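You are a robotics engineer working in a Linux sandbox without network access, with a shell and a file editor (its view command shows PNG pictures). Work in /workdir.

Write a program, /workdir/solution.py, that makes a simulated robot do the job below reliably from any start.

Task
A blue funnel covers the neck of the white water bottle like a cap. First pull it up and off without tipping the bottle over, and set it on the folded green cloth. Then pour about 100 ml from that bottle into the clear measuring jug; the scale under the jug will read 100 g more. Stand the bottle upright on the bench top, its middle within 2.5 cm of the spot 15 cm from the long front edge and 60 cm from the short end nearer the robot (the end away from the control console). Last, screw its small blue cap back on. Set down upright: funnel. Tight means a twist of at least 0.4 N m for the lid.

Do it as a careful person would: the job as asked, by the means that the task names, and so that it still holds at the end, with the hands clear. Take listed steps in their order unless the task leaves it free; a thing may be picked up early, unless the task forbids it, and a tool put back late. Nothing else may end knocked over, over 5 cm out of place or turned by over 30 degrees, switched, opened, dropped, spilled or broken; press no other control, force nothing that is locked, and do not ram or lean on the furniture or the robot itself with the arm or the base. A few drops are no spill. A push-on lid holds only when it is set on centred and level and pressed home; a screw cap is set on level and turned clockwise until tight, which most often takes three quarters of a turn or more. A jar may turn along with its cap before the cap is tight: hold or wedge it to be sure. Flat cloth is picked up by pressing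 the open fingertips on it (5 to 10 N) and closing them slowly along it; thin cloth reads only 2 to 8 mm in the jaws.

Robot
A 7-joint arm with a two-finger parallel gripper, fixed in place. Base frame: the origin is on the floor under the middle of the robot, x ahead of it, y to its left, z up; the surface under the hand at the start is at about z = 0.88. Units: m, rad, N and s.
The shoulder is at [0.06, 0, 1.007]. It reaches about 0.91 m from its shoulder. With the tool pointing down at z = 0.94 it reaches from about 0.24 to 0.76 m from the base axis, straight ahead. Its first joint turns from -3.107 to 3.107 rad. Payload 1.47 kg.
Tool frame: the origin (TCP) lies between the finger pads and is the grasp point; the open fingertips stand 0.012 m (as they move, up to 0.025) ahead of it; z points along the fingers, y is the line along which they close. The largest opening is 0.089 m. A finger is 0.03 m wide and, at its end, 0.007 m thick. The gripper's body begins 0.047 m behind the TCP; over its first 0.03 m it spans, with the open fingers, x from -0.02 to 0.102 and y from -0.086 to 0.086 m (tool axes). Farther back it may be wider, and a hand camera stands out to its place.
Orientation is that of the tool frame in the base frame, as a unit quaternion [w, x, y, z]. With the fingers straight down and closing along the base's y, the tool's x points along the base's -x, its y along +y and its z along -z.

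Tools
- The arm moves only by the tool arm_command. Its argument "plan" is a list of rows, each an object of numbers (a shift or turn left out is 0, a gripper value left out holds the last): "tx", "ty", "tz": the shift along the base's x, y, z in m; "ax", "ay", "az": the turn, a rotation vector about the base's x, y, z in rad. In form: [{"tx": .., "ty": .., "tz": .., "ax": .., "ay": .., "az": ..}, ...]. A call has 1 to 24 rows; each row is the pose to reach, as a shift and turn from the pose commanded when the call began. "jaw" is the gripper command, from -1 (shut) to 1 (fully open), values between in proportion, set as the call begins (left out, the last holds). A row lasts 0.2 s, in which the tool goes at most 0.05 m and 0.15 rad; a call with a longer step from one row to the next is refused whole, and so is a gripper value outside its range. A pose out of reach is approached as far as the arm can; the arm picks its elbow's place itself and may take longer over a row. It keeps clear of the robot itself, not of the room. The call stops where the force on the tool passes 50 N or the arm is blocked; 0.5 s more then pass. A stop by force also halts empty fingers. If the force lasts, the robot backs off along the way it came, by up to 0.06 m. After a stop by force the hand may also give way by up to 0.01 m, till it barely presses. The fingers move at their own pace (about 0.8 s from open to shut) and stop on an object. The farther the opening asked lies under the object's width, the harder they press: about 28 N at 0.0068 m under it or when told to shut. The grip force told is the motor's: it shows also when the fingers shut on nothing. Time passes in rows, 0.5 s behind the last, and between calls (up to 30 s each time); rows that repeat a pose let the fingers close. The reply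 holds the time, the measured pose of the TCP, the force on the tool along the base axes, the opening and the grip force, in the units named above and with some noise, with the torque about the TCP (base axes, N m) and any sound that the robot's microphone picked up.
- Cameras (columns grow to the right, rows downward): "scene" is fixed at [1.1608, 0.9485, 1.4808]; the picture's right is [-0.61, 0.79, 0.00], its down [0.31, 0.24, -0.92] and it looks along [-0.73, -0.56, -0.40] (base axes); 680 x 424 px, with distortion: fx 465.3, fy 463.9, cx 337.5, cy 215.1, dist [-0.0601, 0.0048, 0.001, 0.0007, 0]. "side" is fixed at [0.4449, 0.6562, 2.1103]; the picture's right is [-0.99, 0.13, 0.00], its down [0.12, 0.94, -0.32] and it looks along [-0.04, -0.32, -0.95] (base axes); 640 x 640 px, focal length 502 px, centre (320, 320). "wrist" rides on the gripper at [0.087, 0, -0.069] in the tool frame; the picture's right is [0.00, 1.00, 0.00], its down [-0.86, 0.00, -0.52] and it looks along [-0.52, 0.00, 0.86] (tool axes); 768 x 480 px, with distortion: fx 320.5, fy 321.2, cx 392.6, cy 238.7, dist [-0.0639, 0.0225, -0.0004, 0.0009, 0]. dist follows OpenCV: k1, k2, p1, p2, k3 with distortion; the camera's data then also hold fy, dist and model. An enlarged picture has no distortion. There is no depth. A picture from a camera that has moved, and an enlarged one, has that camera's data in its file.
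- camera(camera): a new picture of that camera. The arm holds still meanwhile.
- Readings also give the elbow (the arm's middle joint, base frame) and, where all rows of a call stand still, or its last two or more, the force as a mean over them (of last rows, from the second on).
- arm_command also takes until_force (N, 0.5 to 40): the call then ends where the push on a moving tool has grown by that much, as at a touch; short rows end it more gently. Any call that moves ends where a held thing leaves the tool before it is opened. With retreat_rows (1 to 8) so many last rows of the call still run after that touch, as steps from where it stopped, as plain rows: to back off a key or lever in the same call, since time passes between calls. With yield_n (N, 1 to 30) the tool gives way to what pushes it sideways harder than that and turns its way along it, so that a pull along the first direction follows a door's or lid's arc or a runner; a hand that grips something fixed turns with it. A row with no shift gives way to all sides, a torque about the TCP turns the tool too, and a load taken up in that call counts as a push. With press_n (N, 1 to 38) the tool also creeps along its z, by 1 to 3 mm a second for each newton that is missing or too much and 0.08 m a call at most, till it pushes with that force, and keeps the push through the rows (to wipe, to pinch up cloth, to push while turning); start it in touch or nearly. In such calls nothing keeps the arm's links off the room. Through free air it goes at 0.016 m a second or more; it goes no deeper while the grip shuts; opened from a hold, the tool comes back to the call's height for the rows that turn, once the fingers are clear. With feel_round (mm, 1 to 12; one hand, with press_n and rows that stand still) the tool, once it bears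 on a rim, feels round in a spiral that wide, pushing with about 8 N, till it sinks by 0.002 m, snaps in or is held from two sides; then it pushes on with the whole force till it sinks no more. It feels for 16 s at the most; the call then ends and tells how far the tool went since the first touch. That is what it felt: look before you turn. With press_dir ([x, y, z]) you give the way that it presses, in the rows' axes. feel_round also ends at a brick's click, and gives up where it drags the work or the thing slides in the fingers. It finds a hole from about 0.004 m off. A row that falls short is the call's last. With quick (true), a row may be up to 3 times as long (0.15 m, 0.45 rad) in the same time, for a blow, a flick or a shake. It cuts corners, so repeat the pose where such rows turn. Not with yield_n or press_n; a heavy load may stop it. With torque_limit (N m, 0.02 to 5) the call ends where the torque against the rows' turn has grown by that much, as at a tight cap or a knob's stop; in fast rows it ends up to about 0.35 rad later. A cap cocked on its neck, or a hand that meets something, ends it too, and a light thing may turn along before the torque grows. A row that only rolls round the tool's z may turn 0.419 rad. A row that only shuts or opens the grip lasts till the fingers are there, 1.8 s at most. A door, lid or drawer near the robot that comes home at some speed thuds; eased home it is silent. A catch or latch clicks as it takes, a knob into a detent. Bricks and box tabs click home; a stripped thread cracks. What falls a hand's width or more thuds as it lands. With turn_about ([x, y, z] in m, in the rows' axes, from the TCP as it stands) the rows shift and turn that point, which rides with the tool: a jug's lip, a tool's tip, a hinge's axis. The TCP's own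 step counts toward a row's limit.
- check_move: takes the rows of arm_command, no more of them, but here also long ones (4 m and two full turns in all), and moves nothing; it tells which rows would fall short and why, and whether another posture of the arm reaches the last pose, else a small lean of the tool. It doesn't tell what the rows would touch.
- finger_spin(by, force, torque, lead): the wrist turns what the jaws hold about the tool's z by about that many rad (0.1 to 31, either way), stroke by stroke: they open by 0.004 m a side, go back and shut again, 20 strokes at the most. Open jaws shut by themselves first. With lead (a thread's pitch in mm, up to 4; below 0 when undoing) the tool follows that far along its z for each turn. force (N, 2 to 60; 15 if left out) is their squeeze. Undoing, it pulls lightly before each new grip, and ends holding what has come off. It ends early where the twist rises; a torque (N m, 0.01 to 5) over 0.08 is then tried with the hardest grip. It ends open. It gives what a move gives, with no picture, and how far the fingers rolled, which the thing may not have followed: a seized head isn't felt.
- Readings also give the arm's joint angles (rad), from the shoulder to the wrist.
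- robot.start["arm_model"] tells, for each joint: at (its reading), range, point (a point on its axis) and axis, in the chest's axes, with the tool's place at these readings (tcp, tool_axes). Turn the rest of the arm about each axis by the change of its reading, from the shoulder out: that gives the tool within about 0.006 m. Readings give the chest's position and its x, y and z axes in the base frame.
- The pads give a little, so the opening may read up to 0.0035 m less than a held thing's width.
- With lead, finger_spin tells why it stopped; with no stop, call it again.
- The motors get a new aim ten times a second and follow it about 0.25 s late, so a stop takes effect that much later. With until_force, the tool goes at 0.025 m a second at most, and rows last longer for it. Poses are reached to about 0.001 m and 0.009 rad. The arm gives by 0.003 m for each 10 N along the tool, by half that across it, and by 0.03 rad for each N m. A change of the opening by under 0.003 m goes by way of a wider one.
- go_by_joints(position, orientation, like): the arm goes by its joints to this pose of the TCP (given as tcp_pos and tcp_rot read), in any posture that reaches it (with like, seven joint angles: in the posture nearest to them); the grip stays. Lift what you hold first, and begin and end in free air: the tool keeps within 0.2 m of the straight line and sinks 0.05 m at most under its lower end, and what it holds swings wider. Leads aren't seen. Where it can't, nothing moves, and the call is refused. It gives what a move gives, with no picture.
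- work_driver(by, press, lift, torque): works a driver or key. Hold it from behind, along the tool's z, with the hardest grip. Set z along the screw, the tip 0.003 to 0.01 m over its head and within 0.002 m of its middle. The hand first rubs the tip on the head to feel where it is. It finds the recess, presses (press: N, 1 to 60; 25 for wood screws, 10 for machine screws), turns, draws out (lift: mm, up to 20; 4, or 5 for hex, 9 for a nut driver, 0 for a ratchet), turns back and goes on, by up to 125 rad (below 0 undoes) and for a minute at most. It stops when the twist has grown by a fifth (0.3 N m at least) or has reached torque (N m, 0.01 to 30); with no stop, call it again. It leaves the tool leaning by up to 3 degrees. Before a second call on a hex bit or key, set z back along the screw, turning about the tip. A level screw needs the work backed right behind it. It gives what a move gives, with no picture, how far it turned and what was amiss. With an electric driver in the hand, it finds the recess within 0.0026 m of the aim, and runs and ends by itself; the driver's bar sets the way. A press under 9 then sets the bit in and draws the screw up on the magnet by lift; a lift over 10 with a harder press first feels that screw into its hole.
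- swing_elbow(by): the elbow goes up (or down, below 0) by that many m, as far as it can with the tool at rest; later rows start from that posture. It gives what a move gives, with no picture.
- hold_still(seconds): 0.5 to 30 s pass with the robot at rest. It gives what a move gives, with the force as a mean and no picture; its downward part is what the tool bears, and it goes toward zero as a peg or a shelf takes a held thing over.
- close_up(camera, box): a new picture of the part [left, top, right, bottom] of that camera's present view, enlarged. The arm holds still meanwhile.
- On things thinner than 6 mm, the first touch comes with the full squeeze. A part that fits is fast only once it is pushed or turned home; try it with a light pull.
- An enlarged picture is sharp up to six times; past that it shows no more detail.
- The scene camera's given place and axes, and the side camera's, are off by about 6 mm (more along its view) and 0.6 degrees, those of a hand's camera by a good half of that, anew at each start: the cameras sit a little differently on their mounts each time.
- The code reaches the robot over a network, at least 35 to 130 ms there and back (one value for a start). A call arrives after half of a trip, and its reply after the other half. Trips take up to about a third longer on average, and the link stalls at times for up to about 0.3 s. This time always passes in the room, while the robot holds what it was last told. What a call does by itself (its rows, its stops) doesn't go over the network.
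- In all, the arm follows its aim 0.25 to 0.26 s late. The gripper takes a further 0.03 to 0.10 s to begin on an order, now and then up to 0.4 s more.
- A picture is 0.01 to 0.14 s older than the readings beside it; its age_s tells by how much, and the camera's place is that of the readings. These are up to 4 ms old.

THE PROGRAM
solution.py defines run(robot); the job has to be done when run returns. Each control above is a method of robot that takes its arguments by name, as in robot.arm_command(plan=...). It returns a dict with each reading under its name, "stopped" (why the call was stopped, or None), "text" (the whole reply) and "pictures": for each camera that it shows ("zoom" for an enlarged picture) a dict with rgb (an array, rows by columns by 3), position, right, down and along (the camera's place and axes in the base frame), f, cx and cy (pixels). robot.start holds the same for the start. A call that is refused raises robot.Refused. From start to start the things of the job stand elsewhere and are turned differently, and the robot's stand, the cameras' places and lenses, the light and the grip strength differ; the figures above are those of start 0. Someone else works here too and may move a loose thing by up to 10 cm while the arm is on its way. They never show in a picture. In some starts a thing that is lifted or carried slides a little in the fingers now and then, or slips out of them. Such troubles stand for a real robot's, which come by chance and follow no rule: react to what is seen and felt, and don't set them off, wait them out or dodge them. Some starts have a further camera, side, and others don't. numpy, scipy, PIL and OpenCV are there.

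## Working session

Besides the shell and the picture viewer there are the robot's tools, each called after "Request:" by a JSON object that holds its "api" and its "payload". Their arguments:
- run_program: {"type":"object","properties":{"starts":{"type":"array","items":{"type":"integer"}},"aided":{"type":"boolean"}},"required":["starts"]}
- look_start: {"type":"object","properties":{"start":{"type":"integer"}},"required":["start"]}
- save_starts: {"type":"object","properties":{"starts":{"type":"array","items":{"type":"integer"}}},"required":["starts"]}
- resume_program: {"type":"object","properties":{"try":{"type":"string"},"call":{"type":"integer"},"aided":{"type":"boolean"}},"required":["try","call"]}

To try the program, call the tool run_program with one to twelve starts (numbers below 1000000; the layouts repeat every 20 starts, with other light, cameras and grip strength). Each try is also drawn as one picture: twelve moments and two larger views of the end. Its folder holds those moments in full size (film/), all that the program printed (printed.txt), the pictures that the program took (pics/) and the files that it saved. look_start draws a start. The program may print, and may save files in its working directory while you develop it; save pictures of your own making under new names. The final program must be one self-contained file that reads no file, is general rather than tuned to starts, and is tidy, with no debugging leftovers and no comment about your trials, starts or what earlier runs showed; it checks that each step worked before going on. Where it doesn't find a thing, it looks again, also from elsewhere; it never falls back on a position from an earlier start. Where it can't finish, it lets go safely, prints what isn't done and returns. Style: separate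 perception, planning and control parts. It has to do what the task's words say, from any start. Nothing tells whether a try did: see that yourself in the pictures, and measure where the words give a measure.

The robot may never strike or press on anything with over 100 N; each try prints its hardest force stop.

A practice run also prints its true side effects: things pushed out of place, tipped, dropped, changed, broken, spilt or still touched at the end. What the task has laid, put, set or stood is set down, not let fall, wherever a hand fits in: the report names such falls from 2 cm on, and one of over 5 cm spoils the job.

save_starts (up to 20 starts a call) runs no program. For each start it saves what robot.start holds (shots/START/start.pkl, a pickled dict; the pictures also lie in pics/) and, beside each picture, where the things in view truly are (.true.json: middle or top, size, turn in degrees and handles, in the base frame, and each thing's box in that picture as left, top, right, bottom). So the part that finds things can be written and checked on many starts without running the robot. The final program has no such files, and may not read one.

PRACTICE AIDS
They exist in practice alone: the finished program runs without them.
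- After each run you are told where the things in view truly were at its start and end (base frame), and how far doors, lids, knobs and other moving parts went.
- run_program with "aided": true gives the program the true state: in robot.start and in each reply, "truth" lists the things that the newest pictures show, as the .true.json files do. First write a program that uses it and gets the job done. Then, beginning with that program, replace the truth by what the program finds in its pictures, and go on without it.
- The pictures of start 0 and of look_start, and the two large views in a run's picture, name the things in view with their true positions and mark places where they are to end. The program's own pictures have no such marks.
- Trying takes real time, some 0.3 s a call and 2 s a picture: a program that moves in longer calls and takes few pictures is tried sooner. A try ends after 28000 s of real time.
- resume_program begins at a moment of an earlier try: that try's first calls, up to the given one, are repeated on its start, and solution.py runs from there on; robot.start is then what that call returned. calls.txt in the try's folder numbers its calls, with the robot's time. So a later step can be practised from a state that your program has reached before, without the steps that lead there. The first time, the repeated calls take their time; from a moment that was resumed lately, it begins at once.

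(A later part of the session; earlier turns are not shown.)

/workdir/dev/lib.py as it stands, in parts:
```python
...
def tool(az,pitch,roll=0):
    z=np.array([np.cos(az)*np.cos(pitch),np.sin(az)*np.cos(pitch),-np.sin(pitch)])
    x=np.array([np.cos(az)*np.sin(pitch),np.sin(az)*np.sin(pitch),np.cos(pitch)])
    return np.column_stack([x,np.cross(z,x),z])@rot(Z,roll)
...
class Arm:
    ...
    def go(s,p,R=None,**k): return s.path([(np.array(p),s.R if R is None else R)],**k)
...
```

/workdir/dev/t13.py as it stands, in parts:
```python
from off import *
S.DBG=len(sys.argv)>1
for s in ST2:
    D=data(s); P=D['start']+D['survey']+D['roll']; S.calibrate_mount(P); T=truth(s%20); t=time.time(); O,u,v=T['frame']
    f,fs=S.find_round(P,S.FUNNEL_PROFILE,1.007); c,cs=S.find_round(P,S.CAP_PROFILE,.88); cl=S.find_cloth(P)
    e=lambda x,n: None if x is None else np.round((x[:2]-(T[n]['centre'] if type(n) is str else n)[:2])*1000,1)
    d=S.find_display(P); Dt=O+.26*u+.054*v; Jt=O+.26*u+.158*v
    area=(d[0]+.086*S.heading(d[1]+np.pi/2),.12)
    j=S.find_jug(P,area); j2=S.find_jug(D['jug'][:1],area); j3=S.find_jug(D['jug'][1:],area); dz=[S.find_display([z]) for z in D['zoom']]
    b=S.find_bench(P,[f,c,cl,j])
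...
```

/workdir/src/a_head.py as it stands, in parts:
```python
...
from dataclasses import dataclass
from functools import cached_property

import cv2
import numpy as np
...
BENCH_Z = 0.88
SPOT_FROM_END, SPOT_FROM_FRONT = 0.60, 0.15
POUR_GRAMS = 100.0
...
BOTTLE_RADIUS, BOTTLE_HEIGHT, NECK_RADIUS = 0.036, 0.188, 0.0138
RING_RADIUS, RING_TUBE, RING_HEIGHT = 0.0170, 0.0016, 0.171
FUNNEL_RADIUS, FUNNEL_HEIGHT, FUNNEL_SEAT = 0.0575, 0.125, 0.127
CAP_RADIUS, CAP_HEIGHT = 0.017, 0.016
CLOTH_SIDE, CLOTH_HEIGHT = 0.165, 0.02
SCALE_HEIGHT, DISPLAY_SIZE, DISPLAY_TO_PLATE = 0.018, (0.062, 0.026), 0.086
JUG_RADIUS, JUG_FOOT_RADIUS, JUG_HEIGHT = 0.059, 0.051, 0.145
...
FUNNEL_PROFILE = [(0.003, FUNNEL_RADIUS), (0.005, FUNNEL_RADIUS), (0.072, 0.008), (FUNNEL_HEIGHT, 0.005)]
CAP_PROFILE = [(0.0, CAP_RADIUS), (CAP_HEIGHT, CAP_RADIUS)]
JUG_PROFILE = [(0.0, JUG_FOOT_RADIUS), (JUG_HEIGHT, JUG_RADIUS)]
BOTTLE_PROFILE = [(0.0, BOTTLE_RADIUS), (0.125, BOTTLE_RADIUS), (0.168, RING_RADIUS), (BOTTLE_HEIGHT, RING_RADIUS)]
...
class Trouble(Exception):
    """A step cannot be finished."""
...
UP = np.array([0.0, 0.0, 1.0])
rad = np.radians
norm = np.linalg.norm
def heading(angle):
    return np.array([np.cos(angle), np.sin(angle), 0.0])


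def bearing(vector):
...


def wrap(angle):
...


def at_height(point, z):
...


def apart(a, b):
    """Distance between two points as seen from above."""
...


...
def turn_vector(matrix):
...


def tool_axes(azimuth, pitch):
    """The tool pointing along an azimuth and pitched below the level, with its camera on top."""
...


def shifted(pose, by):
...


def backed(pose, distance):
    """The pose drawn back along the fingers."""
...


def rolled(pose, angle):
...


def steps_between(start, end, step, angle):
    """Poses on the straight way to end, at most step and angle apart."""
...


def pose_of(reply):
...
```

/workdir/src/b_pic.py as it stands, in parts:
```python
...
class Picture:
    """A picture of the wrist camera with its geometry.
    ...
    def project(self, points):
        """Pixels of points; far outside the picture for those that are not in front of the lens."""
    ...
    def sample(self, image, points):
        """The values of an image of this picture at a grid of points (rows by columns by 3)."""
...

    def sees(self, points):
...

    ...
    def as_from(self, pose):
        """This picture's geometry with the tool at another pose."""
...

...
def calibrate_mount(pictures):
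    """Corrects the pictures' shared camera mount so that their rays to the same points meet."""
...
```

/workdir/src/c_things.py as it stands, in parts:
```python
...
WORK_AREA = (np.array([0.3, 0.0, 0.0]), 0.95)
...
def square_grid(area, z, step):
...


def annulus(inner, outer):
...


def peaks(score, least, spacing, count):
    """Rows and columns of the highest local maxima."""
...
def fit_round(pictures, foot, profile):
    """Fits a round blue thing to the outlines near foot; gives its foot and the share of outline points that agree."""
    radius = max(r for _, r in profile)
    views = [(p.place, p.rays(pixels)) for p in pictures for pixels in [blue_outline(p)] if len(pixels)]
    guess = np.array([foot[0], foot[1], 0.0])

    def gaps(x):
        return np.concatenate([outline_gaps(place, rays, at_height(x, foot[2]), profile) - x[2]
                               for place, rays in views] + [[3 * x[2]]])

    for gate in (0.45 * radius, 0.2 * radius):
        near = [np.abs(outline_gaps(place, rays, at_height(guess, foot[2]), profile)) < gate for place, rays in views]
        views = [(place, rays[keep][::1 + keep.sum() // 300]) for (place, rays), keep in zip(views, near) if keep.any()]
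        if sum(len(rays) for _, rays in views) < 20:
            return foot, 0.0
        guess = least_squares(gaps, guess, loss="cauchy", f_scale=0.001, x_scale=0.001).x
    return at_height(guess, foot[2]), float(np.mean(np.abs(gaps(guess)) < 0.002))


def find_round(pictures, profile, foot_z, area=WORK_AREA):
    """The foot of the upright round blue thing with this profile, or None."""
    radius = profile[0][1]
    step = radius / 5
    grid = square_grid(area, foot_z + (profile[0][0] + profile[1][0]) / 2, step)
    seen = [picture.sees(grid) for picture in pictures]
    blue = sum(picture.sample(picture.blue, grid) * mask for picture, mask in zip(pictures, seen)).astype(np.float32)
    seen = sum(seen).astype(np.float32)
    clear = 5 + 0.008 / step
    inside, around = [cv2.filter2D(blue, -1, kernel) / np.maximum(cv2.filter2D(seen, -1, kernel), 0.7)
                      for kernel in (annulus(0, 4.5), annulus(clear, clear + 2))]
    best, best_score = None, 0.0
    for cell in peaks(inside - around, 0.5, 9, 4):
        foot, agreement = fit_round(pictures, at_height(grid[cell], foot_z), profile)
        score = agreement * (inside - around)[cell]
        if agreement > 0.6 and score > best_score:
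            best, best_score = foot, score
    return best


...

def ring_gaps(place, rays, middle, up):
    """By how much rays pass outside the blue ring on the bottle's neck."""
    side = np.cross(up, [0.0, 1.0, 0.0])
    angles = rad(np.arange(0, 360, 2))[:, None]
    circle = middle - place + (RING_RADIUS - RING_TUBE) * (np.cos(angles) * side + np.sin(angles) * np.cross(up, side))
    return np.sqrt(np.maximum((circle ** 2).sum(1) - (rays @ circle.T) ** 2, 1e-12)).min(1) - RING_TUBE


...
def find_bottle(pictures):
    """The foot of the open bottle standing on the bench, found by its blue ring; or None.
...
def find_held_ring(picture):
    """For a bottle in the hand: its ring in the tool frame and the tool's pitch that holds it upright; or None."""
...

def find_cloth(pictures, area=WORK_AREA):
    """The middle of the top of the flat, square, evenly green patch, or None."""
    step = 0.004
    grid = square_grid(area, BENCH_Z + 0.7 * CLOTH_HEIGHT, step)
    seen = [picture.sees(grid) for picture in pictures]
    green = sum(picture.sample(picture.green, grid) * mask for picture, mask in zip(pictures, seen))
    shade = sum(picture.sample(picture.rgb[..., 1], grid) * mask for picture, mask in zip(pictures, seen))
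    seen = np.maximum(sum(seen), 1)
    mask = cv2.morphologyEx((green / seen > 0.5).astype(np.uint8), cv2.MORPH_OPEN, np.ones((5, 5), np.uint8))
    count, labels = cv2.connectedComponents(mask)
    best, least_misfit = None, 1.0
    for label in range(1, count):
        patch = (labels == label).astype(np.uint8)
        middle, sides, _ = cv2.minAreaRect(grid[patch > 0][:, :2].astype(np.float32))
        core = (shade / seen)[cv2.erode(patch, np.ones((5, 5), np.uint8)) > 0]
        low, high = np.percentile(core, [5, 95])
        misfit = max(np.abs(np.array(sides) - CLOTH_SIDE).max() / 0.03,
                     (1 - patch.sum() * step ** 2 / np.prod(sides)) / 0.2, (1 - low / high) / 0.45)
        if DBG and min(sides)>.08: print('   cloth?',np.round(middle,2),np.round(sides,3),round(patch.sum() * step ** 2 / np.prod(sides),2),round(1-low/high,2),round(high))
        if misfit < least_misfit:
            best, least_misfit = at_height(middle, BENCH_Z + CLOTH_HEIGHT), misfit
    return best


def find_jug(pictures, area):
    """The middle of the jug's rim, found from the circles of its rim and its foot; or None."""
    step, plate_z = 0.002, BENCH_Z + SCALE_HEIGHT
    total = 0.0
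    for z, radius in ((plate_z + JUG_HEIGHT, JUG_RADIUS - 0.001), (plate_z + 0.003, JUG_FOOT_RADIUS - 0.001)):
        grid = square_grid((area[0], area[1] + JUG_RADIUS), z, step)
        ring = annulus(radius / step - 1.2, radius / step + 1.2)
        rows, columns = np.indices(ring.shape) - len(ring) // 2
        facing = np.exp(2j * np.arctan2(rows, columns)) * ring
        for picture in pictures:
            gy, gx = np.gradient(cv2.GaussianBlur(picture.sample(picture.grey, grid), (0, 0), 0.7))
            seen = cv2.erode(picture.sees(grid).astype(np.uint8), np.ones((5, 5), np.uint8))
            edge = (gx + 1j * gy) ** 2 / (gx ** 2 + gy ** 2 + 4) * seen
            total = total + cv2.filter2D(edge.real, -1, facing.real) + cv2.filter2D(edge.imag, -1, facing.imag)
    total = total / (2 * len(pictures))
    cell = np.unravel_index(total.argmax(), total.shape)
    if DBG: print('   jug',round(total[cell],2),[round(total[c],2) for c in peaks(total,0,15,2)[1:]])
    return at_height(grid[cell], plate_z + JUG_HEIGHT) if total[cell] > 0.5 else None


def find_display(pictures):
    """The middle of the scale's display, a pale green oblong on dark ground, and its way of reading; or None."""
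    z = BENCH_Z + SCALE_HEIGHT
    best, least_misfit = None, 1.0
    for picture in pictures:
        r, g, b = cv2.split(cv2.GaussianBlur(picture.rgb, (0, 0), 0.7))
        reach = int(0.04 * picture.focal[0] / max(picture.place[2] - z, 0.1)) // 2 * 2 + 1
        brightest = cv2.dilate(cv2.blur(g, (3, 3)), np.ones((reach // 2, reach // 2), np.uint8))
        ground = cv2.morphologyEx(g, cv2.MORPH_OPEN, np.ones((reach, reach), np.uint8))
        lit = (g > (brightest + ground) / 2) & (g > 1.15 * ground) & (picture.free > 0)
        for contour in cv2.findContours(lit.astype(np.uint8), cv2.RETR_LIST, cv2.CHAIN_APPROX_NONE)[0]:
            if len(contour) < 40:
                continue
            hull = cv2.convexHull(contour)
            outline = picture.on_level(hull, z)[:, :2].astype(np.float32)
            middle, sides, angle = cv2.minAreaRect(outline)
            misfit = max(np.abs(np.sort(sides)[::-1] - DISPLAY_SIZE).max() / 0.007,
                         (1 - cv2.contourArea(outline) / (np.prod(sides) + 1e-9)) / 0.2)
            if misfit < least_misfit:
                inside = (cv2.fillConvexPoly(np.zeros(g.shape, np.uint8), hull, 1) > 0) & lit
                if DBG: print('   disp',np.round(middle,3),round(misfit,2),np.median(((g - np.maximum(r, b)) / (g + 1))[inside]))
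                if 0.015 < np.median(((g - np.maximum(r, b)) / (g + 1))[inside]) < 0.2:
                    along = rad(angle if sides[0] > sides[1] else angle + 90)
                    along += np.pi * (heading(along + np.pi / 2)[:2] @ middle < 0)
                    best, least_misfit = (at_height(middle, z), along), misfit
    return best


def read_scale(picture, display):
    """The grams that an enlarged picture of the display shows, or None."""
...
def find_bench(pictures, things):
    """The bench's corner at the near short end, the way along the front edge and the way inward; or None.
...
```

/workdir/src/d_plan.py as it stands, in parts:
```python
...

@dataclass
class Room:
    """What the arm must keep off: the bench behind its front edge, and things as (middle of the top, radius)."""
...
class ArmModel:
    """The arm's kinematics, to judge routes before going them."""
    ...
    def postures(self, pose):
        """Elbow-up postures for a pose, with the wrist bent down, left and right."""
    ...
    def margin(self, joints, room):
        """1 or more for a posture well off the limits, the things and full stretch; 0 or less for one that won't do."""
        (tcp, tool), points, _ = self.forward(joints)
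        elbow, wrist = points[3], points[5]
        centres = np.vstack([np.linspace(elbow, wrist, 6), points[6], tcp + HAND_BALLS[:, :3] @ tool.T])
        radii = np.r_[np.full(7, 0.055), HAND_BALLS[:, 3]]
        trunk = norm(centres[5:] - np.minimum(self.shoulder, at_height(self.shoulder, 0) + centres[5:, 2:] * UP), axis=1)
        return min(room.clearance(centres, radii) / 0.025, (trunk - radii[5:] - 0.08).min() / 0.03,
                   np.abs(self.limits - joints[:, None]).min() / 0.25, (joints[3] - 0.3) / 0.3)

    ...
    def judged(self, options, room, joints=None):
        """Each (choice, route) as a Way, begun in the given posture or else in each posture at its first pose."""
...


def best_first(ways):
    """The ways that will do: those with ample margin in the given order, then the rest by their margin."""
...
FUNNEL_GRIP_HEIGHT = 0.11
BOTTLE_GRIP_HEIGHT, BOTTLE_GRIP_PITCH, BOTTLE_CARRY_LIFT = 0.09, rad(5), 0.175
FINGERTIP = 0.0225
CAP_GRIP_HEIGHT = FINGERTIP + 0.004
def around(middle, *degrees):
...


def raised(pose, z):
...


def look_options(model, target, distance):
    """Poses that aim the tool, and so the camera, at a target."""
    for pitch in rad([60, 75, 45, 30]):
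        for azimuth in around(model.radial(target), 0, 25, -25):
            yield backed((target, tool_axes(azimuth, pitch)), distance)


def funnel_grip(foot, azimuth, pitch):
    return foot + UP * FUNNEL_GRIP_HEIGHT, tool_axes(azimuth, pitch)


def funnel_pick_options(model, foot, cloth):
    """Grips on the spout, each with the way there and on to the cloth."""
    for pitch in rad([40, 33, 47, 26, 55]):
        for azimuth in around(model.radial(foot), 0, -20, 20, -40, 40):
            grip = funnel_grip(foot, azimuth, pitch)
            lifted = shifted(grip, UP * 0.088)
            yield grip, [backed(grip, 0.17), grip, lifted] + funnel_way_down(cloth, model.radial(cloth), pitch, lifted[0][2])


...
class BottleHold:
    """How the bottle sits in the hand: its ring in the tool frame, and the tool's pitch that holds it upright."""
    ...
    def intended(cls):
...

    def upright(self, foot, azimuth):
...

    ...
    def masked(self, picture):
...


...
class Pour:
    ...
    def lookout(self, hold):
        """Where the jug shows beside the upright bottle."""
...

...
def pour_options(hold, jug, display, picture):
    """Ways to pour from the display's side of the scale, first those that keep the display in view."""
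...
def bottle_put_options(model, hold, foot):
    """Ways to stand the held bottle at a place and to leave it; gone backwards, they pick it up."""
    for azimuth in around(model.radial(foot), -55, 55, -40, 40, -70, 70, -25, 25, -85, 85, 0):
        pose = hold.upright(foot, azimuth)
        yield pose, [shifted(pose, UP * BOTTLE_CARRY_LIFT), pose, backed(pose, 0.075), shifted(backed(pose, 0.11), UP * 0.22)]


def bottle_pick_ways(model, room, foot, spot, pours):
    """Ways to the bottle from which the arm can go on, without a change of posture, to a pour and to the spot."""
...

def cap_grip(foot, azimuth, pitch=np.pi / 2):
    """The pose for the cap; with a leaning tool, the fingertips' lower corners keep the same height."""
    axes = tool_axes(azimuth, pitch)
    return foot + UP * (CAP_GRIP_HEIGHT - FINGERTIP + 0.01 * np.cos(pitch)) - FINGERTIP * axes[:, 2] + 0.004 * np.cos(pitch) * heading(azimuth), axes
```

```bash
cd /workdir; python3 - <<'E'
import re
s=open('src/c_things.py').read()
s=''.join(l for l in s.splitlines(True) if 'DBG' not in l)
# round things: several possible heights
s=s.replace('''    return at_height(guess, foot[2]), float(np.mean(np.abs(gaps(guess)) < 0.002))''','''    return at_height(guess, foot[2]), float(np.mean(np.abs(gaps(guess * [1, 1, 0])) < 0.002))''')
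a=s.index('def find_round'); b=s.index('def ring_gaps')
s=s[:a]+'''def round_candidates(pictures, profile, foot_z, area):
    """Feet of patches that are blue as far as this profile reaches and no farther, each with a score."""
    step = profile[0][1] / 5
    grid = square_grid(area, foot_z + (profile[0][0] + profile[1][0]) / 2, step)
    seen = [picture.sees(grid) for picture in pictures]
    blue = sum(picture.sample(picture.blue, grid) * mask for picture, mask in zip(pictures, seen)).astype(np.float32)
    seen = sum(seen).astype(np.float32)
    clear = 5 + 0.008 / step
    inside, outside = [cv2.filter2D(blue, -1, kernel) / np.maximum(cv2.filter2D(seen, -1, kernel), 0.7)
                       for kernel in (annulus(0, 4.5), annulus(clear, clear + 2))]
    return [(at_height(grid[cell], foot_z), (inside - outside)[cell]) for cell in peaks(inside - outside, 0.4, 9, 4)]


def find_round(pictures, profile, heights, area=WORK_AREA):
    """The foot of the upright round blue thing with this profile that stands at one of these heights; or None."""
    best, best_score = None, 0.0
    for z in heights:
        for guess, score in round_candidates(pictures, profile, z, area):
            foot, agreement = fit_round(pictures, guess, profile)
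            if agreement > 0.6 and agreement ** 2 * score > best_score:
                best, best_score = foot, agreement ** 2 * score
    return best


def find_funnel(pictures):
    return find_round(pictures, FUNNEL_PROFILE, BENCH_Z + np.array([FUNNEL_SEAT, CLOTH_HEIGHT, 0.0]))


def find_cap(pictures):
    return find_round(pictures, CAP_PROFILE, [BENCH_Z])


def find_capped_bottle(pictures):
    """The foot of the standing bottle with its cap on; or None."""
    foot = find_round(pictures, CAPPED_PROFILE, [BENCH_Z + RING_HEIGHT])
    return None if foot is None else at_height(foot, BENCH_Z)


'''+s[b:]
a=s.index('def find_cloth'); b=s.index('def find_jug')
s=s[:a]+'''def find_cloth(pictures):
    """The middle of the top of the flat, square, evenly green patch, which may have a blue thing on it; or None."""
    step = 0.004
    grid = square_grid(WORK_AREA, BENCH_Z + 0.7 * CLOTH_HEIGHT, step)
    seen = [picture.sees(grid) & (picture.sample(picture.blue, grid) < 0.5) for picture in pictures]
    green = sum(picture.sample(picture.green, grid) * mask for picture, mask in zip(pictures, seen))
    shade = sum(picture.sample(picture.rgb[..., 1], grid) * mask for picture, mask in zip(pictures, seen))
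    seen = sum(seen)
    count, labels = cv2.connectedComponents((green > 0.5 * seen).astype(np.uint8))
    best, least_misfit = None, 1.0
    for label in np.nonzero(np.bincount(labels.ravel())[1:] * step ** 2 > 0.3 * CLOTH_SIDE ** 2)[0] + 1:
        patch = (labels == label).astype(np.uint8)
        middle, sides, _ = cv2.minAreaRect(grid[patch > 0][:, :2].astype(np.float32))
        hull = cv2.fillConvexPoly(np.zeros_like(patch), cv2.convexHull(cv2.findNonZero(patch)), 1)
        covered = (patch | hull * (seen == 0)).sum() * step ** 2 / np.prod(sides)
        core = cv2.erode(patch, np.ones((3, 3), np.uint8)) > 0
        low, high = np.percentile(shade[core] / seen[core], [8, 92])
        misfit = max(np.abs(np.array(sides) - CLOTH_SIDE).max() / 0.025, (1 - covered) / 0.2, (1 - low / high) / 0.4)
        if misfit < least_misfit:
            best, least_misfit = at_height(middle, BENCH_Z + CLOTH_HEIGHT), misfit
    return best


'''+s[b:]
s=s.replace("count, labels = cv2.connectedComponents((green > 0.5 * seen).astype(np.uint8))","labels = cv2.connectedComponents((green > 0.5 * seen).astype(np.uint8))[1]")
a=s.index('def find_jug'); b=s.index('def find_display')
s=s[:a]+'''def find_jug(pictures, near):
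    """The middle of the rim of the jug that stands near a place, found from the circles of rim and foot; or None."""
    step, plate_z = 0.002, BENCH_Z + SCALE_HEIGHT
    total, visible = 0.0, 0.0
    for z, radius in ((plate_z + JUG_HEIGHT, JUG_RADIUS - 0.001), (plate_z + 0.003, JUG_FOOT_RADIUS - 0.001)):
        grid = square_grid((near, 0.12 + JUG_RADIUS), z, step)
        ring = annulus(radius / step - 1.2, radius / step + 1.2)
        rows, columns = np.indices(ring.shape) - len(ring) // 2
        facing = np.exp(2j * np.arctan2(rows, columns)) * ring
        for picture in pictures:
            gy, gx = np.gradient(cv2.GaussianBlur(picture.sample(picture.grey, grid), (0, 0), 0.7))
            seen = cv2.erode(picture.sees(grid).astype(np.float32), np.ones((5, 5), np.uint8))
            edge = (gx + 1j * gy) ** 2 / (gx ** 2 + gy ** 2 + 4) * seen
            total = total + cv2.filter2D(edge.real, -1, facing.real) + cv2.filter2D(edge.imag, -1, facing.imag)
            visible = visible + cv2.filter2D(seen, -1, ring)
    score = total / np.maximum(visible, 1.0)
    cell = np.unravel_index(score.argmax(), score.shape)
    return at_height(grid[cell], plate_z + JUG_HEIGHT) if score[cell] > 0.5 else None


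'''+s[b:]
open('src/c_things.py','w').write(s.rstrip('\n')+'\n\n\n')
s=open('src/a_head.py').read()
s=s.replace("JUG_PROFILE =","CAPPED_PROFILE = [(0.0, CAP_RADIUS), (CAPPED_HEIGHT - RING_HEIGHT, CAP_RADIUS)]\nJUG_PROFILE =").replace("CAP_RADIUS, CAP_HEIGHT = 0.017, 0.016","CAP_RADIUS, CAP_HEIGHT, CAPPED_HEIGHT, THREAD_PITCH = 0.017, 0.016, 0.192, 0.004")
s=s.replace("from functools import cached_property\n","from functools import cached_property\nfrom itertools import islice\n")
open('src/a_head.py','w').write(s)

s=open('src/d_plan.py').read()
s=s.replace('''np.abs(self.limits - joints[:, None]).min() / 0.25, (joints[3] - 0.3) / 0.3)''','''np.abs(self.limits - joints[:, None]).min() / 0.25, (joints[3] - 0.3) / 0.3, 0.2 + abs(joints[5]) / 0.5)''')
s=s.replace("well off the limits, the things and full stretch;","well off things, limits, a straight arm and wrist;")
a=s.index('def look_options'); b=s.index('def funnel_grip')
s=s[:a]+'''def survey_poses(model):
    """Views over all that lies ahead, then views with the wrist rolled, which show up errors of the camera's mount."""
    foot = at_height(model.shoulder, BENCH_Z)
    wide = [(foot + 0.36 * heading(azimuth) + 0.5 * UP, tool_axes(azimuth, rad(45))) for azimuth in rad([-45, 65, 10])]
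    middle = foot + 0.42 * heading(rad(10)) + 0.4 * UP, tool_axes(rad(10), rad(80))
    return wide + [rolled(middle, angle) for angle in rad([-90, 90, 155])]


def view_options(model, target, distance, lowest, swing=0):
    """Poses, none under the lowest height, that aim the tool and so the camera at a target."""
    for pitch in rad([60, 75, 45, 30]):
        for azimuth in around(model.radial(target) + rad(swing), 0, 25, -25):
            pose = backed((target, tool_axes(azimuth, pitch)), max(distance, (lowest - target[2]) / np.sin(pitch)))
            yield pose, [pose]


def search_targets(model, last_seen):
    """Places to aim at, each with a swing of the view: round where a thing was last seen, then all over the bench."""
    if last_seen is not None:
        yield from ((last_seen, swing) for swing in (0, 50, -50))
    for radius in (0.5, 0.75):
        for azimuth in rad([0, 35, -35, 70, -70, 100]):
            yield at_height(model.shoulder, BENCH_Z) + radius * heading(azimuth), 0


'''+s[b:]
a=s.index('def funnel_pick_options'); b=s.index('@dataclass\nclass BottleHold')
s=s[:a]+'''def funnel_put_options(model, cloth, pitch, carry_z):
    """Ways to the cloth that begin where it shows beyond the held funnel, and ways to leave it."""
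    for azimuth in around(model.radial(cloth), 0, -15, 15, -30, 30):
        pose = funnel_grip(cloth, azimuth, pitch)
        yield pose, [raised(shifted(pose, -0.2 * heading(azimuth)), carry_z),
                     shifted(pose, 0.06 * UP - 0.03 * heading(azimuth)), shifted(pose, 0.02 * UP), pose, backed(pose, 0.16)]


def funnel_pick_options(model, foot, cloth, safe_z):
    """Grips on the spout, each with the way there and on to the cloth."""
    for pitch in rad([40, 33, 47, 26, 55]):
        for azimuth in around(model.radial(foot), 0, -20, 20, -40, 40):
            grip = funnel_grip(foot, azimuth, pitch)
            far = backed(grip, 0.15)
            lifted = shifted(grip, UP * (0.088 if foot[2] > BENCH_Z + FUNNEL_SEAT / 2 else 0.06))
            onward = next(funnel_put_options(model, cloth, pitch, lifted[0][2]))[1]
            yield grip, [raised(far, safe_z), far, backed(grip, 0.07), grip, lifted] + onward


'''+s[b:]
s=s.replace('''        yield pose, [shifted(pose, UP * BOTTLE_CARRY_LIFT), pose, backed(pose, 0.075), shifted(backed(pose, 0.11), UP * 0.22)]''','''        back = backed(pose, 0.11)
        yield pose, [shifted(pose, UP * BOTTLE_CARRY_LIFT), pose, backed(pose, 0.075),
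                     shifted(back, UP * 0.12), shifted(back, UP * 0.21)]''')
a=s.index('def cap_grip')
s=s[:a]+'''def bottle_repick_options(model, foot, spot):
    """Ways to pick the bottle up and stand it on the spot."""
    hold = BottleHold.intended()
    for (grip, leave), (_, put) in zip(bottle_put_options(model, hold, foot), bottle_put_options(model, hold, spot)):
        yield grip, leave[::-1] + put


def cap_grip(foot, azimuth, pitch=np.pi / 2):
    """The pose for the cap. A leaning tool keeps its fingertips as far off the bench as an upright one."""
    axes = tool_axes(azimuth, pitch)
    tips = foot + UP * (CAP_GRIP_HEIGHT - FINGERTIP) + (0.01 * UP + 0.006 * heading(azimuth)) * np.cos(pitch)
    return tips - FINGERTIP * axes[:, 2], axes


def cap_pick_options(model, foot, safe_z):
    """Grips from straight above, each reached by way of two opposite views."""
    for offset in rad([90, -90, 60, -60, 120, -120, 30, -30, 150, -150]):
        grip = cap_grip(foot, model.radial(foot) + offset)
        views = [rolled(raised(grip, BENCH_Z + BOTTLE_HEIGHT + 0.035), angle * np.sign(offset)) for angle in rad([180, 90, 0])]
        yield grip, [raised(views[0], safe_z)] + views + [backed(grip, 0.06), grip]


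def cap_shift_options(model, foot, place, safe_z):
    """Grips, leaning ones too, that take the cap to another place on the bench."""
    for pitch in rad([90, 60, 45]):
        for azimuth in around(model.radial(foot), 0, -45, 45, -90, 90, -135, 135):
            grip, put = cap_grip(foot, azimuth, pitch), cap_grip(place, azimuth, pitch)
            far = backed(grip, 0.17)
            yield grip, [raised(far, safe_z), far, backed(grip, 0.07), grip,
                         shifted(grip, 0.015 * UP), shifted(put, 0.015 * UP), backed(put, 0.17)]


def free_place(start, taken, room):
    """A place in the bench's front strip, near start and on a straight way from it, well off the taken places."""
    def leeway(place):
        nearest = min(apart(point, other) - min(apart(start, other), 0.1) for other in taken
                      for point in np.linspace(start, place, 10))
        return min(min(apart(place, other) for other in taken), 0.15) + 5 * min(nearest, 0) - 0.1 * apart(place, start)

    places = [start + reach * heading(angle) for reach in (0.06, 0.1, 0.14, 0.18) for angle in rad(np.arange(0, 360, 15))]
    return max((place for place in places if 0.04 < (place - room.corner) @ room.inward < 0.22), key=leeway)


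'''
open('src/d_plan.py','w').write(s)
E
cat > src/e_ctl.py <<'E'
# ======================================================================================
# Control
# ======================================================================================

MOST_ROWS = 24
FULL_OPENING = 0.089


class Arm:
    """Moves the arm to absolute poses, and keeps the latest readings."""

    def __init__(self, robot):
        self.robot = robot
        self.readings = robot.start

    @property
    def pose(self):
        return pose_of(self.readings)

    @property
    def joints(self):
        return np.array(self.readings["joint angles"])

    @property
    def opening(self):
        return self.readings["gripper_width"]

    @staticmethod
    def _rows(poses, origin):
        return [dict(zip(("tx", "ty", "tz", "ax", "ay", "az"),
                         map(float, np.r_[position - origin[0], turn_vector(axes @ origin[1].T)])))
                for position, axes in poses]

    def is_at(self, pose, distance, angle):
        return norm(self.pose[0] - pose[0]) < distance and norm(turn_vector(self.pose[1] @ pose[1].T)) < angle

    def send(self, route, step=0.045, angle=0.14, settle=0, **options):
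        """Goes along a route as far as it can; gives the reason if the robot stopped it."""
        origin, path = self.pose, []
        for start, end in zip([origin] + route, route):
            path += steps_between(start, end, step, angle)
        path += route[-1:] * settle
        for first in range(0, len(path), MOST_ROWS):
            part = path[first:first + MOST_ROWS]
            self.readings = self.robot.arm_command(plan=self._rows(part, origin), **options)
            if self.readings["stopped"] or not self.is_at(part[-1], 0.015, 0.1):
                break
            origin = part[-1]
        return self.readings["stopped"]

    def move(self, *route, step=0.045, angle=0.14, settle=2, **options):
        stopped = self.send(list(route), step, angle, settle, **options)
        if stopped or not self.is_at(route[-1], 0.005, 0.05):
            raise Trouble(f"a move did not arrive ({stopped or 'out of reach'})")

    def creep(self, *route):
        """A slow move that gives up at the lightest touch."""
        self.move(*route, step=0.005, until_force=2.5)

    def touch_down(self, depth, force):
        """Sinks until the hand or what it holds meets something; tells whether it did."""
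        return bool(self.send([shifted(self.pose, -depth * UP)], step=0.002, until_force=force))

    def can_go(self, route):
        return "every row is in reach" in self.robot.check_move(plan=self._rows(route[:MOST_ROWS], self.pose))["text"]

    def jump(self, pose, joints):
        """Goes to a pose and posture by the joints; tells whether it got there."""
        x, y, z, w = Rotation.from_matrix(pose[1]).as_quat().tolist()
        try:
            self.readings = self.robot.go_by_joints(position=pose[0].tolist(), orientation=[w, x, y, z], like=joints.tolist())
        except self.robot.Refused:
            return False
        self.rest(0.5)
        return self.is_at(pose, 0.01, 0.05)

    def rest(self, seconds):
        """Holds still; gives the mean force on the tool."""
        self.readings = self.robot.hold_still(seconds=seconds)
        return np.array(self.readings["mean force"])

    def set_jaws(self, opening):
        self.readings = self.robot.arm_command(plan=[{}] * 3, jaw=2 * opening / FULL_OPENING - 1)
        return self.opening

    def ease_sideways(self):
        """Gives way to a sideways push, such as a grip that closed off centre."""
        push = at_height(self.rest(0.5), 0.0)
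        if norm(push) > 1.0:
            self.send([shifted(self.pose, np.clip(0.00025 * push, -0.003, 0.003))], settle=1)


class Eye:
    """Takes pictures with the wrist camera."""

    def __init__(self, robot, arm):
        self.robot, self.arm = robot, arm
        self.latest = Picture(robot.start["pictures"]["wrist"], robot.start, np.zeros(6))

    def look(self):
        self.latest = Picture(self.robot.camera(camera="wrist")["pictures"]["wrist"], self.arm.readings, self.latest.mount)
        return self.latest

    def zoom(self, point, radius):
        """An enlarged picture of what lies within radius of a point."""
        view = self.latest.as_from(self.arm.pose)
        rim = view.project(point + radius * np.vstack([np.eye(3), -np.eye(3)]))
        half = view.size / 2 * np.clip((np.ptp(rim, axis=0) / view.size).max(), 1 / 6, 0.95)
        middle = np.clip(view.project(point), half, view.size - half)
        reply = self.robot.close_up(camera="wrist", box=np.r_[middle - half, middle + half].astype(int).tolist())
        return Picture(reply["pictures"]["zoom"], self.arm.readings, view.mount, view.balance)


E
cat > src/f_job.py <<'E'
# ======================================================================================
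# The job
# ======================================================================================

GRIP_WIDTHS = {"funnel": (0.008, 0.026), "bottle": (0.064, 0.076), "cap": (0.029, 0.038)}
FINDERS = {"funnel": find_funnel, "cloth": find_cloth, "cap": find_cap, "bottle": find_bottle}
CAP_OPENING = 0.053
GRAMS_PER_NEWTON = 1000 / 9.81


class Job:
    """The steps. Each begins by looking and ends by checking, so that it can be run again after trouble."""

    def __init__(self, robot):
        self.robot = robot
        self.arm = Arm(robot)
        self.eye = Eye(robot, self.arm)
        self.model = ArmModel(robot.start)
        self.places = {}
        self.bench = self.spot = self.display = None
        self.held = self.home = None
        self.hold = self.pitch_error = None
        self.empty_reading = self.full_weight = None

    # ---------------------------------------------------------------- getting about

    def room(self, without=()):
        shapes = {"funnel": (FUNNEL_HEIGHT, 0.02), "bottle": (CAPPED_HEIGHT, BOTTLE_RADIUS), "jug": (0.0, 0.072)}
        things = [(self.places[name] + height * UP, radius) for name, (height, radius) in shapes.items()
                  if name in self.places and name not in without]
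        return Room(things) if self.bench is None else Room(things, self.bench[0], self.bench[2])

    @property
    def safe_z(self):
        """The height from which the arm may swing by its joints."""
        return 0.11 + max([top[2] for top, _ in self.room().things], default=BENCH_Z + FUNNEL_SEAT + FUNNEL_HEIGHT)

    def rise(self):
        position, axes = self.arm.pose
        if position[2] < self.safe_z - 0.01:
            routes = [[raised((position, axes), self.safe_z - 0.07),
                       (at_height(position - inward * heading(self.model.radial(position)), self.safe_z), axes)]
                      for inward in (0.0, 0.06, 0.12, -0.06)]
            self.arm.move(*next(filter(self.arm.can_go, routes), routes[0]))

    def enter(self, ways):
        """Swings the empty hand to the beginning of the best way that the arm can really go."""
        self.rise()
        for way in islice(best_first(ways), 10):
            if self.arm.jump(way.route[0], way.first) and (len(way.route) == 1 or self.arm.can_go(way.route[1:])):
                return way
        raise Trouble("no way found for the arm")

    def choose(self, options):
        """The best way on from the present posture."""
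        for way in best_first(self.model.judged(options, self.room(without=[self.held]), self.arm.joints)):
            if self.arm.can_go(way.route):
                return way
        raise Trouble(f"no way found for the arm with the {self.held}")

    # ---------------------------------------------------------------- looking

    def view(self, target, distance=0.24, swing=0):
        self.enter(self.model.judged(view_options(self.model, target, distance, self.safe_z, swing), self.room()))
        return self.eye.look()

    def search(self, name, find, last_seen=None):
        """Looks from one place after another until find gives something."""
        for target, swing in search_targets(self.model, last_seen):
            try:
                found = find([self.view(target, swing=swing)])
            except Trouble:
                continue
            if found is not None:
                return found
        raise Trouble(f"the {name} was not found")

    def locate(self, name):
        self.places[name] = self.search(name, FINDERS[name], self.places.get(name))
        return self.places[name]

    def survey(self):
        """Calibrates the camera and finds the things and the bench's edges."""
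        pictures = [self.eye.latest]
        for pose in survey_poses(self.model):
            if any(self.arm.jump(pose, joints) for joints in self.model.postures(pose)):
                pictures.append(self.eye.look())
        calibrate_mount(pictures)
        for name in ("funnel", "cloth", "cap"):
            found = FINDERS[name](pictures)
            self.places[name] = self.locate(name) if found is None else found
        self.places["bottle"] = at_height(self.places["funnel"], BENCH_Z)
        self.display = find_display(pictures) or self.search("scale", find_display)
        self.places["jug"] = at_height(self.plate(), BENCH_Z + SCALE_HEIGHT + JUG_HEIGHT)

        def find_edges(more):
            pictures.extend(more)
            return find_bench(pictures, self.places.values())

        self.bench = find_edges([]) or self.search("bench's corner", find_edges, self.display[0])
        corner, along, inward = self.bench
        self.spot = corner + SPOT_FROM_END * along + SPOT_FROM_FRONT * inward

    def plate(self):
        middle, along = self.display
        return middle + DISPLAY_TO_PLATE * heading(along + np.pi / 2)

    # ---------------------------------------------------------------- picking up and setting down

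    def approach(self, name, ways_to, stages):
        """Goes along the first stages of a way to a thing, looking at each; starts over if it is not where it was.

        Gives the way, shifted to where the thing was last seen.
        """
        for _ in range(5):
            planned = self.places[name]
            way = self.enter(ways_to(planned))
            shift = np.zeros(3)
            for stage, pose in enumerate(way.route[:stages]):
                if stage:
                    pose = shifted(pose, shift)
                    (self.arm.creep if pose[0][2] < BENCH_Z + BOTTLE_HEIGHT else self.arm.move)(pose)
                seen = FINDERS[name]([self.eye.look()])
                if seen is None or norm(seen - planned) > 0.015:
                    break
                self.places[name], shift = seen, seen - planned
            else:
                return [shifted(pose, shift) for pose in way.route]
            if stage:
                self.arm.move(*way.route[stage - 1::-1])
            self.places[name] = self.locate(name) if seen is None else seen
        raise Trouble(f"the {name} could not be approached")

    def grip(self, name):
        self.home = self.arm.pose
        self.arm.set_jaws(0.0)
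        self.held = name
        self.check_grip()
        self.arm.ease_sideways()

    def check_grip(self):
        least, most = GRIP_WIDTHS[self.held]
        if not least < self.arm.opening < most:
            raise Trouble(f"the {self.held} is not in the hand")

    def carry(self, *route):
        self.arm.move(*route, step=0.03, angle=0.1)
        self.check_grip()

    def release(self):
        self.arm.set_jaws(CAP_OPENING if self.held == "cap" else FULL_OPENING)
        self.held = None

    def lower(self, pose):
        """Lowers the held thing at a pose until it is borne; gives how far above the pose that was."""
        self.carry(shifted(pose, 0.02 * UP))
        if not self.arm.touch_down(0.04, 5.0 if self.held == "bottle" else 2.5):
            raise Trouble(f"the {self.held} met nothing to stand on")
        return self.arm.pose[0][2] - pose[0][2]

    def let_go(self):
        """Puts what is in the hand back where it was taken from, and draws the hand clear."""
        if self.held and GRIP_WIDTHS[self.held][0] < self.arm.opening:
            if apart(self.arm.pose[0], self.home[0]) > 0.01:
                z = max(self.arm.pose[0][2], self.home[0][2] + (BOTTLE_CARRY_LIFT if self.held == "bottle" else 0.03))
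                self.arm.move(raised(self.arm.pose, z), raised(self.home, z), step=0.03, angle=0.1)
            if self.arm.pose[0][2] > self.home[0][2] + 0.03:
                self.arm.move(shifted(self.home, 0.03 * UP), step=0.03)
            self.arm.touch_down(0.045, 3.0)
        self.release()
        if self.arm.pose[0][2] < self.safe_z - 0.01:
            self.arm.send([backed(self.arm.pose, 0.08)], step=0.02)
        self.rise()
        self.arm.set_jaws(FULL_OPENING)

    # ---------------------------------------------------------------- the funnel

    def move_funnel(self):
        def ways_to(foot):
            options = funnel_pick_options(self.model, foot, self.places["cloth"], self.safe_z)
            return self.model.judged(options, self.room(without=["funnel"]))

        route = self.approach("funnel", ways_to, 3)
        if self.places["funnel"][2] > BENCH_Z + FUNNEL_SEAT / 2:
            self.places["bottle"] = at_height(self.places["funnel"], BENCH_Z)
        self.arm.creep(route[3])
        self.grip("funnel")
        self.carry(raised(self.arm.pose, route[4][0][2]))

        position, axes = self.arm.pose
        for _ in range(3):
            way = self.choose(funnel_put_options(self.model, self.places["cloth"], np.arcsin(-axes[2, 2]), position[2]))
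            self.carry(way.route[0])
            seen = find_cloth([self.eye.look()])
            if seen is None or apart(seen, self.places["cloth"]) < 0.012:
                break
            self.places["cloth"] = seen
        self.carry(way.route[1])
        self.lower(way.choice)
        self.release()
        self.places["funnel"] = way.choice[0] - FUNNEL_GRIP_HEIGHT * UP
        self.arm.move(backed(self.arm.pose, 0.16), step=0.02)
        self.check_funnel()

    def check_funnel(self):
        picture = self.eye.look()
        for name in ("funnel", "cloth"):
            seen = FINDERS[name]([picture])
            self.places[name] = self.locate(name) if seen is None else seen
        if apart(self.places["funnel"], self.places["cloth"]) > CLOTH_SIDE / 2 - FUNNEL_RADIUS + 0.005:
            raise Trouble("the funnel is not on the cloth")

    # ---------------------------------------------------------------- the bottle

    def pick_bottle(self, ways_to):
        route = self.approach("bottle", ways_to, 3)
        self.arm.creep(route[3])
        self.grip("bottle")
        self.pitch_error = None
        self.check_hold()
        self.carry(shifted(self.arm.pose, 0.03 * UP))
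        self.check_hold()
        self.carry(raised(self.arm.pose, route[4][0][2]))

    def check_hold(self):
        """Sees how the bottle sits in the hand now; gives the picture with the bottle masked out."""
        picture = self.eye.look()
        found = find_held_ring(picture)
        if found is None:
            raise Trouble("the bottle is not seen in the hand")
        if self.pitch_error is None:
            self.pitch_error = found[1] - np.arcsin(-picture.tool[2, 2])
        self.hold = BottleHold(found[0], found[1] - self.pitch_error)
        return self.hold.masked(picture)

    def read_jug(self, pictures):
        """Where the jug stands, with the scale read anew; or None."""
        jug = find_jug(pictures, self.plate())
        picture = self.eye.zoom(self.display[0], 0.05)
        self.display = find_display([picture]) or find_display(pictures) or self.display
        reading = read_scale(picture, self.display)
        if jug is None or reading is None:
            return None
        if self.empty_reading is None:
            self.empty_reading = reading
        return jug

    def pour_water(self):
        self.places["jug"] = self.search("jug on its scale", self.read_jug, self.places["jug"])
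        self.locate("bottle")

        def ways_to(foot):
            pours = pour_options(BottleHold.intended(), self.places["jug"], self.display, self.eye.latest)
            return bottle_pick_ways(self.model, self.room(without=["bottle"]), foot, self.spot, pours)

        self.pick_bottle(ways_to)
        for _ in range(4):
            pour = self.choose(pour_options(self.hold, self.places["jug"], self.display, self.eye.latest)).choice
            self.carry(pour.lookout(self.hold))
            seen = find_jug([self.check_hold()], self.plate())
            if seen is None:
                raise Trouble("the jug is not seen from the bottle")
            self.places["jug"] = seen
            if apart(seen, pour.jug) < 0.01:
                return self.tip_out(pour)
        raise Trouble("the jug does not stay put")

    def poured(self):
        """Grams poured: by the scale where it can be read, else by what the bottle has lost in weight."""
        reading = read_scale(self.eye.zoom(self.display[0], 0.045), self.display)
        weight = -self.arm.rest(8.0 if reading is None else 0.5)[2]
        lost = (self.full_weight - weight) * GRAMS_PER_NEWTON
        if reading is None:
            return lost
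        if abs(reading - self.empty_reading - lost) > 70:
            raise Trouble("the scale does not gain what the bottle loses")
        return reading - self.empty_reading

    def tip_out(self, pour):
        """Tips the bottle step by step, allowing for the water that is still to come, until enough is in the jug."""
        grams_per_degree, flow_lag = 20.0, 3.0
        tilt = rad(60)
        self.carry(pour.pose(self.hold, 0.0), *pour.way(self.hold, 0.0, tilt))
        try:
            if self.full_weight is None:
                self.full_weight = -self.arm.rest(12.0)[2]
            self.check_hold()
            while (grams := self.poured()) < POUR_GRAMS - 3:
                first, rate = grams, 0.0
                while grams + 0.8 * rate < POUR_GRAMS:
                    to_come = POUR_GRAMS + 4 - grams - flow_lag * rate
                    degrees = 2.0 if grams < first + 2 and to_come > 60 else np.clip(0.5 * to_come / grams_per_degree, 0.0, 1.0)
                    tilt += rad(max(degrees, 0.2 if rate < 0.7 else 0.0))
                    if tilt > rad(100):
                        raise Trouble("too little water runs out")
                    before, time = grams, self.arm.readings["clock"]
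                    self.arm.move(pour.pose(self.hold, tilt), settle=0)
                    grams = self.poured()
                    rate = max(grams - before, 0.0) / (self.arm.readings["clock"] - time)
                tilt -= rad(5)
                self.arm.move(pour.pose(self.hold, tilt))
                self.arm.rest(2.0)
        finally:
            self.arm.move(*pour.way(self.hold, tilt, 0.0), pour.lookout(self.hold), step=0.03, angle=0.1)

    def stand_bottle(self):
        if self.held is None:
            if apart(self.locate("cap"), self.spot) < BOTTLE_RADIUS + CAP_RADIUS + 0.02:
                self.shift_cap()
            self.locate("bottle")
            self.pick_bottle(lambda foot: self.model.judged(bottle_repick_options(self.model, foot, self.spot),
                                                            self.room(without=["bottle"])))
        way = self.choose(bottle_put_options(self.model, self.hold, self.spot))
        azimuth = bearing(way.choice[1][:, 2])
        self.carry(way.route[0], shifted(way.choice, 0.05 * UP))
        self.check_hold()
        if self.lower(self.hold.upright(self.spot, azimuth)) > CAP_HEIGHT / 2:
            raise Trouble("something lies on the bottle's spot")
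        self.release()
        self.places["bottle"] = self.spot
        self.arm.move(backed(self.arm.pose, 0.075), step=0.015)
        self.arm.move(*way.route[3:])
        self.check_bottle(find_bottle([self.eye.look()]))

    def check_bottle(self, seen):
        self.places["bottle"] = self.locate("bottle") if seen is None else seen
        if apart(self.places["bottle"], self.spot) > 0.012:
            raise Trouble("the bottle is not on its spot")

    # ---------------------------------------------------------------- the cap

    def shift_cap(self):
        """Takes the cap to a place with room round it."""
        taken = [self.spot] + [self.places[name] for name in ("bottle", "funnel", "cloth", "jug")]

        def ways_to(foot):
            options = cap_shift_options(self.model, foot, free_place(foot, taken, self.room()), self.safe_z)
            return self.model.judged(options, self.room())

        self.arm.set_jaws(CAP_OPENING)
        route = self.approach("cap", ways_to, 3)
        self.arm.creep(route[3])
        self.grip("cap")
        self.carry(route[4], route[5])
        self.arm.touch_down(0.03, 2.5)
        self.release()
        self.places["cap"] = self.places["cap"] + at_height(route[5][0] - route[4][0], 0.0)
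        self.arm.move(route[6], step=0.02)

    def centre_on(self, name, views, height):
        """Where a thing stands, as the mean of two opposite views, in which the camera's errors cancel; or None."""
        seen = []
        for route in views:
            self.arm.move(*route)
            seen.append(FINDERS[name]([self.eye.zoom(self.places[name] + height * UP, 0.045)]))
            if seen[-1] is None or apart(seen[-1], self.places[name]) > 0.012:
                return None
        self.places[name] = np.mean(seen, axis=0)
        return self.places[name]

    def pick_cap(self):
        self.arm.set_jaws(CAP_OPENING)
        for _ in range(4):
            planned = self.locate("cap")
            ways = list(islice(best_first(self.model.judged(cap_pick_options(self.model, planned, self.safe_z), self.room())), 4))
            if not ways:
                self.shift_cap()
                continue
            route = self.enter(ways).route
            foot = self.centre_on("cap", [route[1:2], route[2:4]], CAP_HEIGHT / 2)
            if foot is None:
                continue
            self.arm.move(shifted(route[4], foot - planned))
            seen = find_cap([self.eye.look()])
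            if seen is not None and apart(seen, foot) < 0.005:
                break
            self.arm.move(route[3])
        else:
            raise Trouble("the cap could not be approached")
        self.arm.creep(shifted(route[5], foot - planned + 0.008 * UP))
        if not self.arm.touch_down(0.025, 3.0) or self.arm.pose[0][2] > route[5][0][2] + 0.004:
            raise Trouble("the fingers did not reach the bench beside the cap")
        self.tips_on_bench = self.arm.pose[0][2]
        self.arm.move(shifted(self.arm.pose, (CAP_GRIP_HEIGHT - FINGERTIP) * UP))
        self.grip("cap")

    def set_cap_on(self):
        self.pick_cap()
        radial = self.model.radial(self.places["bottle"])
        over = self.places["bottle"] + (BOTTLE_HEIGHT + 0.025) * UP
        views = [cap_grip(over, azimuth) for azimuth in around(radial, 0, -30, 60, 150)]
        self.carry(raised(self.arm.pose, views[0][0][2]))
        foot = self.centre_on("bottle", [views[:2], views[2:]], RING_HEIGHT)
        if foot is None:
            raise Trouble("the bottle's neck is not where it was")
        self.check_grip()
        self.carry(cap_grip(foot + (BOTTLE_HEIGHT + 0.004) * UP, radial + rad(150)))

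    def screw_cap(self):
        self.set_cap_on()
        raise SystemExit


def run(robot):
    job = Job(robot)
    steps = [("find the things", job.survey), ("set the funnel on the cloth", job.move_funnel),
             ("pour the water", job.pour_water), ("stand the bottle on its spot", job.stand_bottle),
             ("screw the cap on", job.screw_cap)]
    for number, (what, step) in enumerate(steps):
        for _ in range(4):
            try:
                step()
                break
            except (Trouble, robot.Refused) as trouble:
                print(f"Trouble as I tried to {what}: {trouble}")
                job.let_go()
        else:
            print("Not done: " + "; ".join(what for what, _ in steps[number:]))
            return
    print("Done.")
E
cat > dev/spy.py <<'E'

# ---------------------------------------------------------------- development wrapper
import time as _t, traceback as _tb, pickle as _pk
np.set_printoptions(precision=4,suppress=True,linewidth=220)
_log=open('log.txt','w',buffering=1); _n=[0]; _truth={}
def L(*a): print(*a,file=_log)
class _Spy:
    def __init__(s,r): s._r=r; s.start=r.start; s.Refused=r.Refused
    def __getattr__(s,name):
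        f=getattr(s._r,name)
        def g(**k):
            try: r=f(**k)
            except Exception as e: L('  REFUSED',name,e); raise
            _n[0]+=1
            opt={a:b for a,b in k.items() if a not in('plan','position','orientation','like')}
            if 'tcp_pos' in r:
                ex={a:b for a,b in r.items() if a not in('stopped','text','clock','tcp_pos','tcp_rot','ft_force','torque','gripper_width','grip_force','joint angles','elbow','chest position','chest axes','truth','pictures','mean force',"joints allow a turn about the tool's z of")}
                L(f' {_n[0]}',name[:5],len(k.get('plan',[])),opt or '',r['clock'],r['stopped'] or '',r['tcp_pos'],'F',r.get('mean force',r['ft_force']),'Tz',r['torque'][2],'w',r['gripper_width'],'q',np.round(r['joint angles'],1),ex or '')
            elif name=='check_move': L(f' {_n[0]} check',r['text'][:150])
            else: L(f' {_n[0]}',name)
            for t in r.get('truth',[]):
                c=t.get('centre',t.get('top')); o=_truth.get(t['name'])
                if t['name'] in('funnel','lid','rinse water bottle','measuring jug','folded cleaning cloth') and (o is None or norm(np.subtract(c,o[0]))>.002 or abs(t.get('tilt',0)-o[1])>1):
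                    _truth[t['name']]=(c,t.get('tilt',0)); L('     TRUTH',t['name'],c,'yaw',t.get('yaw'),'tilt',t.get('tilt'))
            return r
        return g
def _wrap(name):
    f=globals()[name]
    def g(*a,**k):
        r=f(*a,**k); L('   >',name,r); return r
    globals()[name]=g
    for k,v in FINDERS.items():
        if v is f: FINDERS[k]=g
for _x in [x for x in globals() if x.startswith('find_') and x!='find_round']+['read_scale']: _wrap(_x)
def _wrapm(name):
    f=getattr(Job,name)
    def g(s,*a,**k):
        L('==',name,*[x for x in a if isinstance(x,str)])
        try: r=f(s,*a,**k)
        except Trouble as e: L('!!',name,e); raise
        if isinstance(r,Way): L('   way',round(r.margin,2),np.round(r.first,1),(round(np.degrees(wrap(r.choice.toward-bearing(-r.choice.front)))),round(np.degrees(r.choice.azimuth-r.choice.toward))) if isinstance(r.choice,Pour) else '')
        return r
    setattr(Job,name,g)
for _x in 'survey move_funnel check_funnel pour_water pick_bottle tip_out stand_bottle shift_cap pick_cap set_cap_on screw_cap let_go search enter choose'.split():
    if hasattr(Job,_x): _wrapm(_x)
_run=run
def run(robot):
    t=_t.time()
    try: _run(_Spy(robot))
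    except SystemExit: pass
    L('real',round(_t.time()-t))
E
cat > build.sh <<'E'
#!/bin/sh
# ./build.sh dev -> with logging wrapper; ./build.sh -> final
cd /workdir; cat src/*.py > solution.py; [ "$1" = dev ] && cat dev/spy.py >> solution.py; python3 -m py_compile solution.py && wc -l solution.py
E
chmod +x build.sh; ./build.sh dev; python3 -m pyflakes solution.py 2>&1 | head; sed -i 's/^S.DBG.*//; s/f,fs=S.find_round.*cl=S.find_cloth(P)/f=S.find_funnel(P); c=S.find_cap(P); cl=S.find_cloth(P); fs=f[2]; cs=0/; s/area=(\(.*\),.12)$/area=\1/; s/j=S.find_jug(P,area)/j=S.find_jug(D["jug"],area)/' dev/t13.py; python3 dev/t13.py | cut -c1-100
```

```text
1530 solution.py
python3.13: No module named pyflakes
22 [-0.6 -0.9] 1.01 [0.4 0.2] 0 [ 0.6 -4.1] goal [ 1.3 -1.7] disp [(array([-0.1, -2.2]), 315), (arra
24 [ 1.4 -1.4] 1.01 [ 1.3 -1. ] 0 [-2.8 -6.3] goal [ 2. -2.] disp [(array([ 1.7, -2.9]), 270), (arra
25 [-0.4 -1.1] 1.01 [-0.7 -1.1] 0 [-2.4 -4. ] goal [ 0. -0.] disp [(array([-0.4, -1.4]), 269), (arra
27 [1.3 0.9] 1.01 [1.8 1.3] 0 [ 3.6 -5.2] goal [4.3 2.2] disp [(array([3. , 0.8]), 314), (array([1.4
34 [-1.6 -1.5] 1.01 [-1.8 -0.7] 0 [-4. -9.] goal [-1.3 -1.9] disp [(array([-1.4, -2.2]), 269), (arra
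37 [ 1.5 -1.9] 1.01 [ 2.1 -1.4] 0 [ 4. -5.] goal [ 2.7 -0.7] disp [(array([ 2.4, -1.4]), 315), (arra
39 [ 1.7 -1.4] 1.01 [ 1.9 -0.9] 0 [ 0.1 -8.7] goal [ 2. -2.] disp [(array([ 1.6, -1.4]), 269), (arra
```

```bash
cd /workdir; wc -l src/*; grep -c '^def ' solution.py; grep '^def \|^class ' solution.py | sort | uniq -d
```

```text
  130 src/a_head.py
  160 src/b_pic.py
  320 src/c_things.py
  336 src/d_plan.py
  113 src/e_ctl.py
  420 src/f_job.py
 1479 total
63
def run(robot):
```

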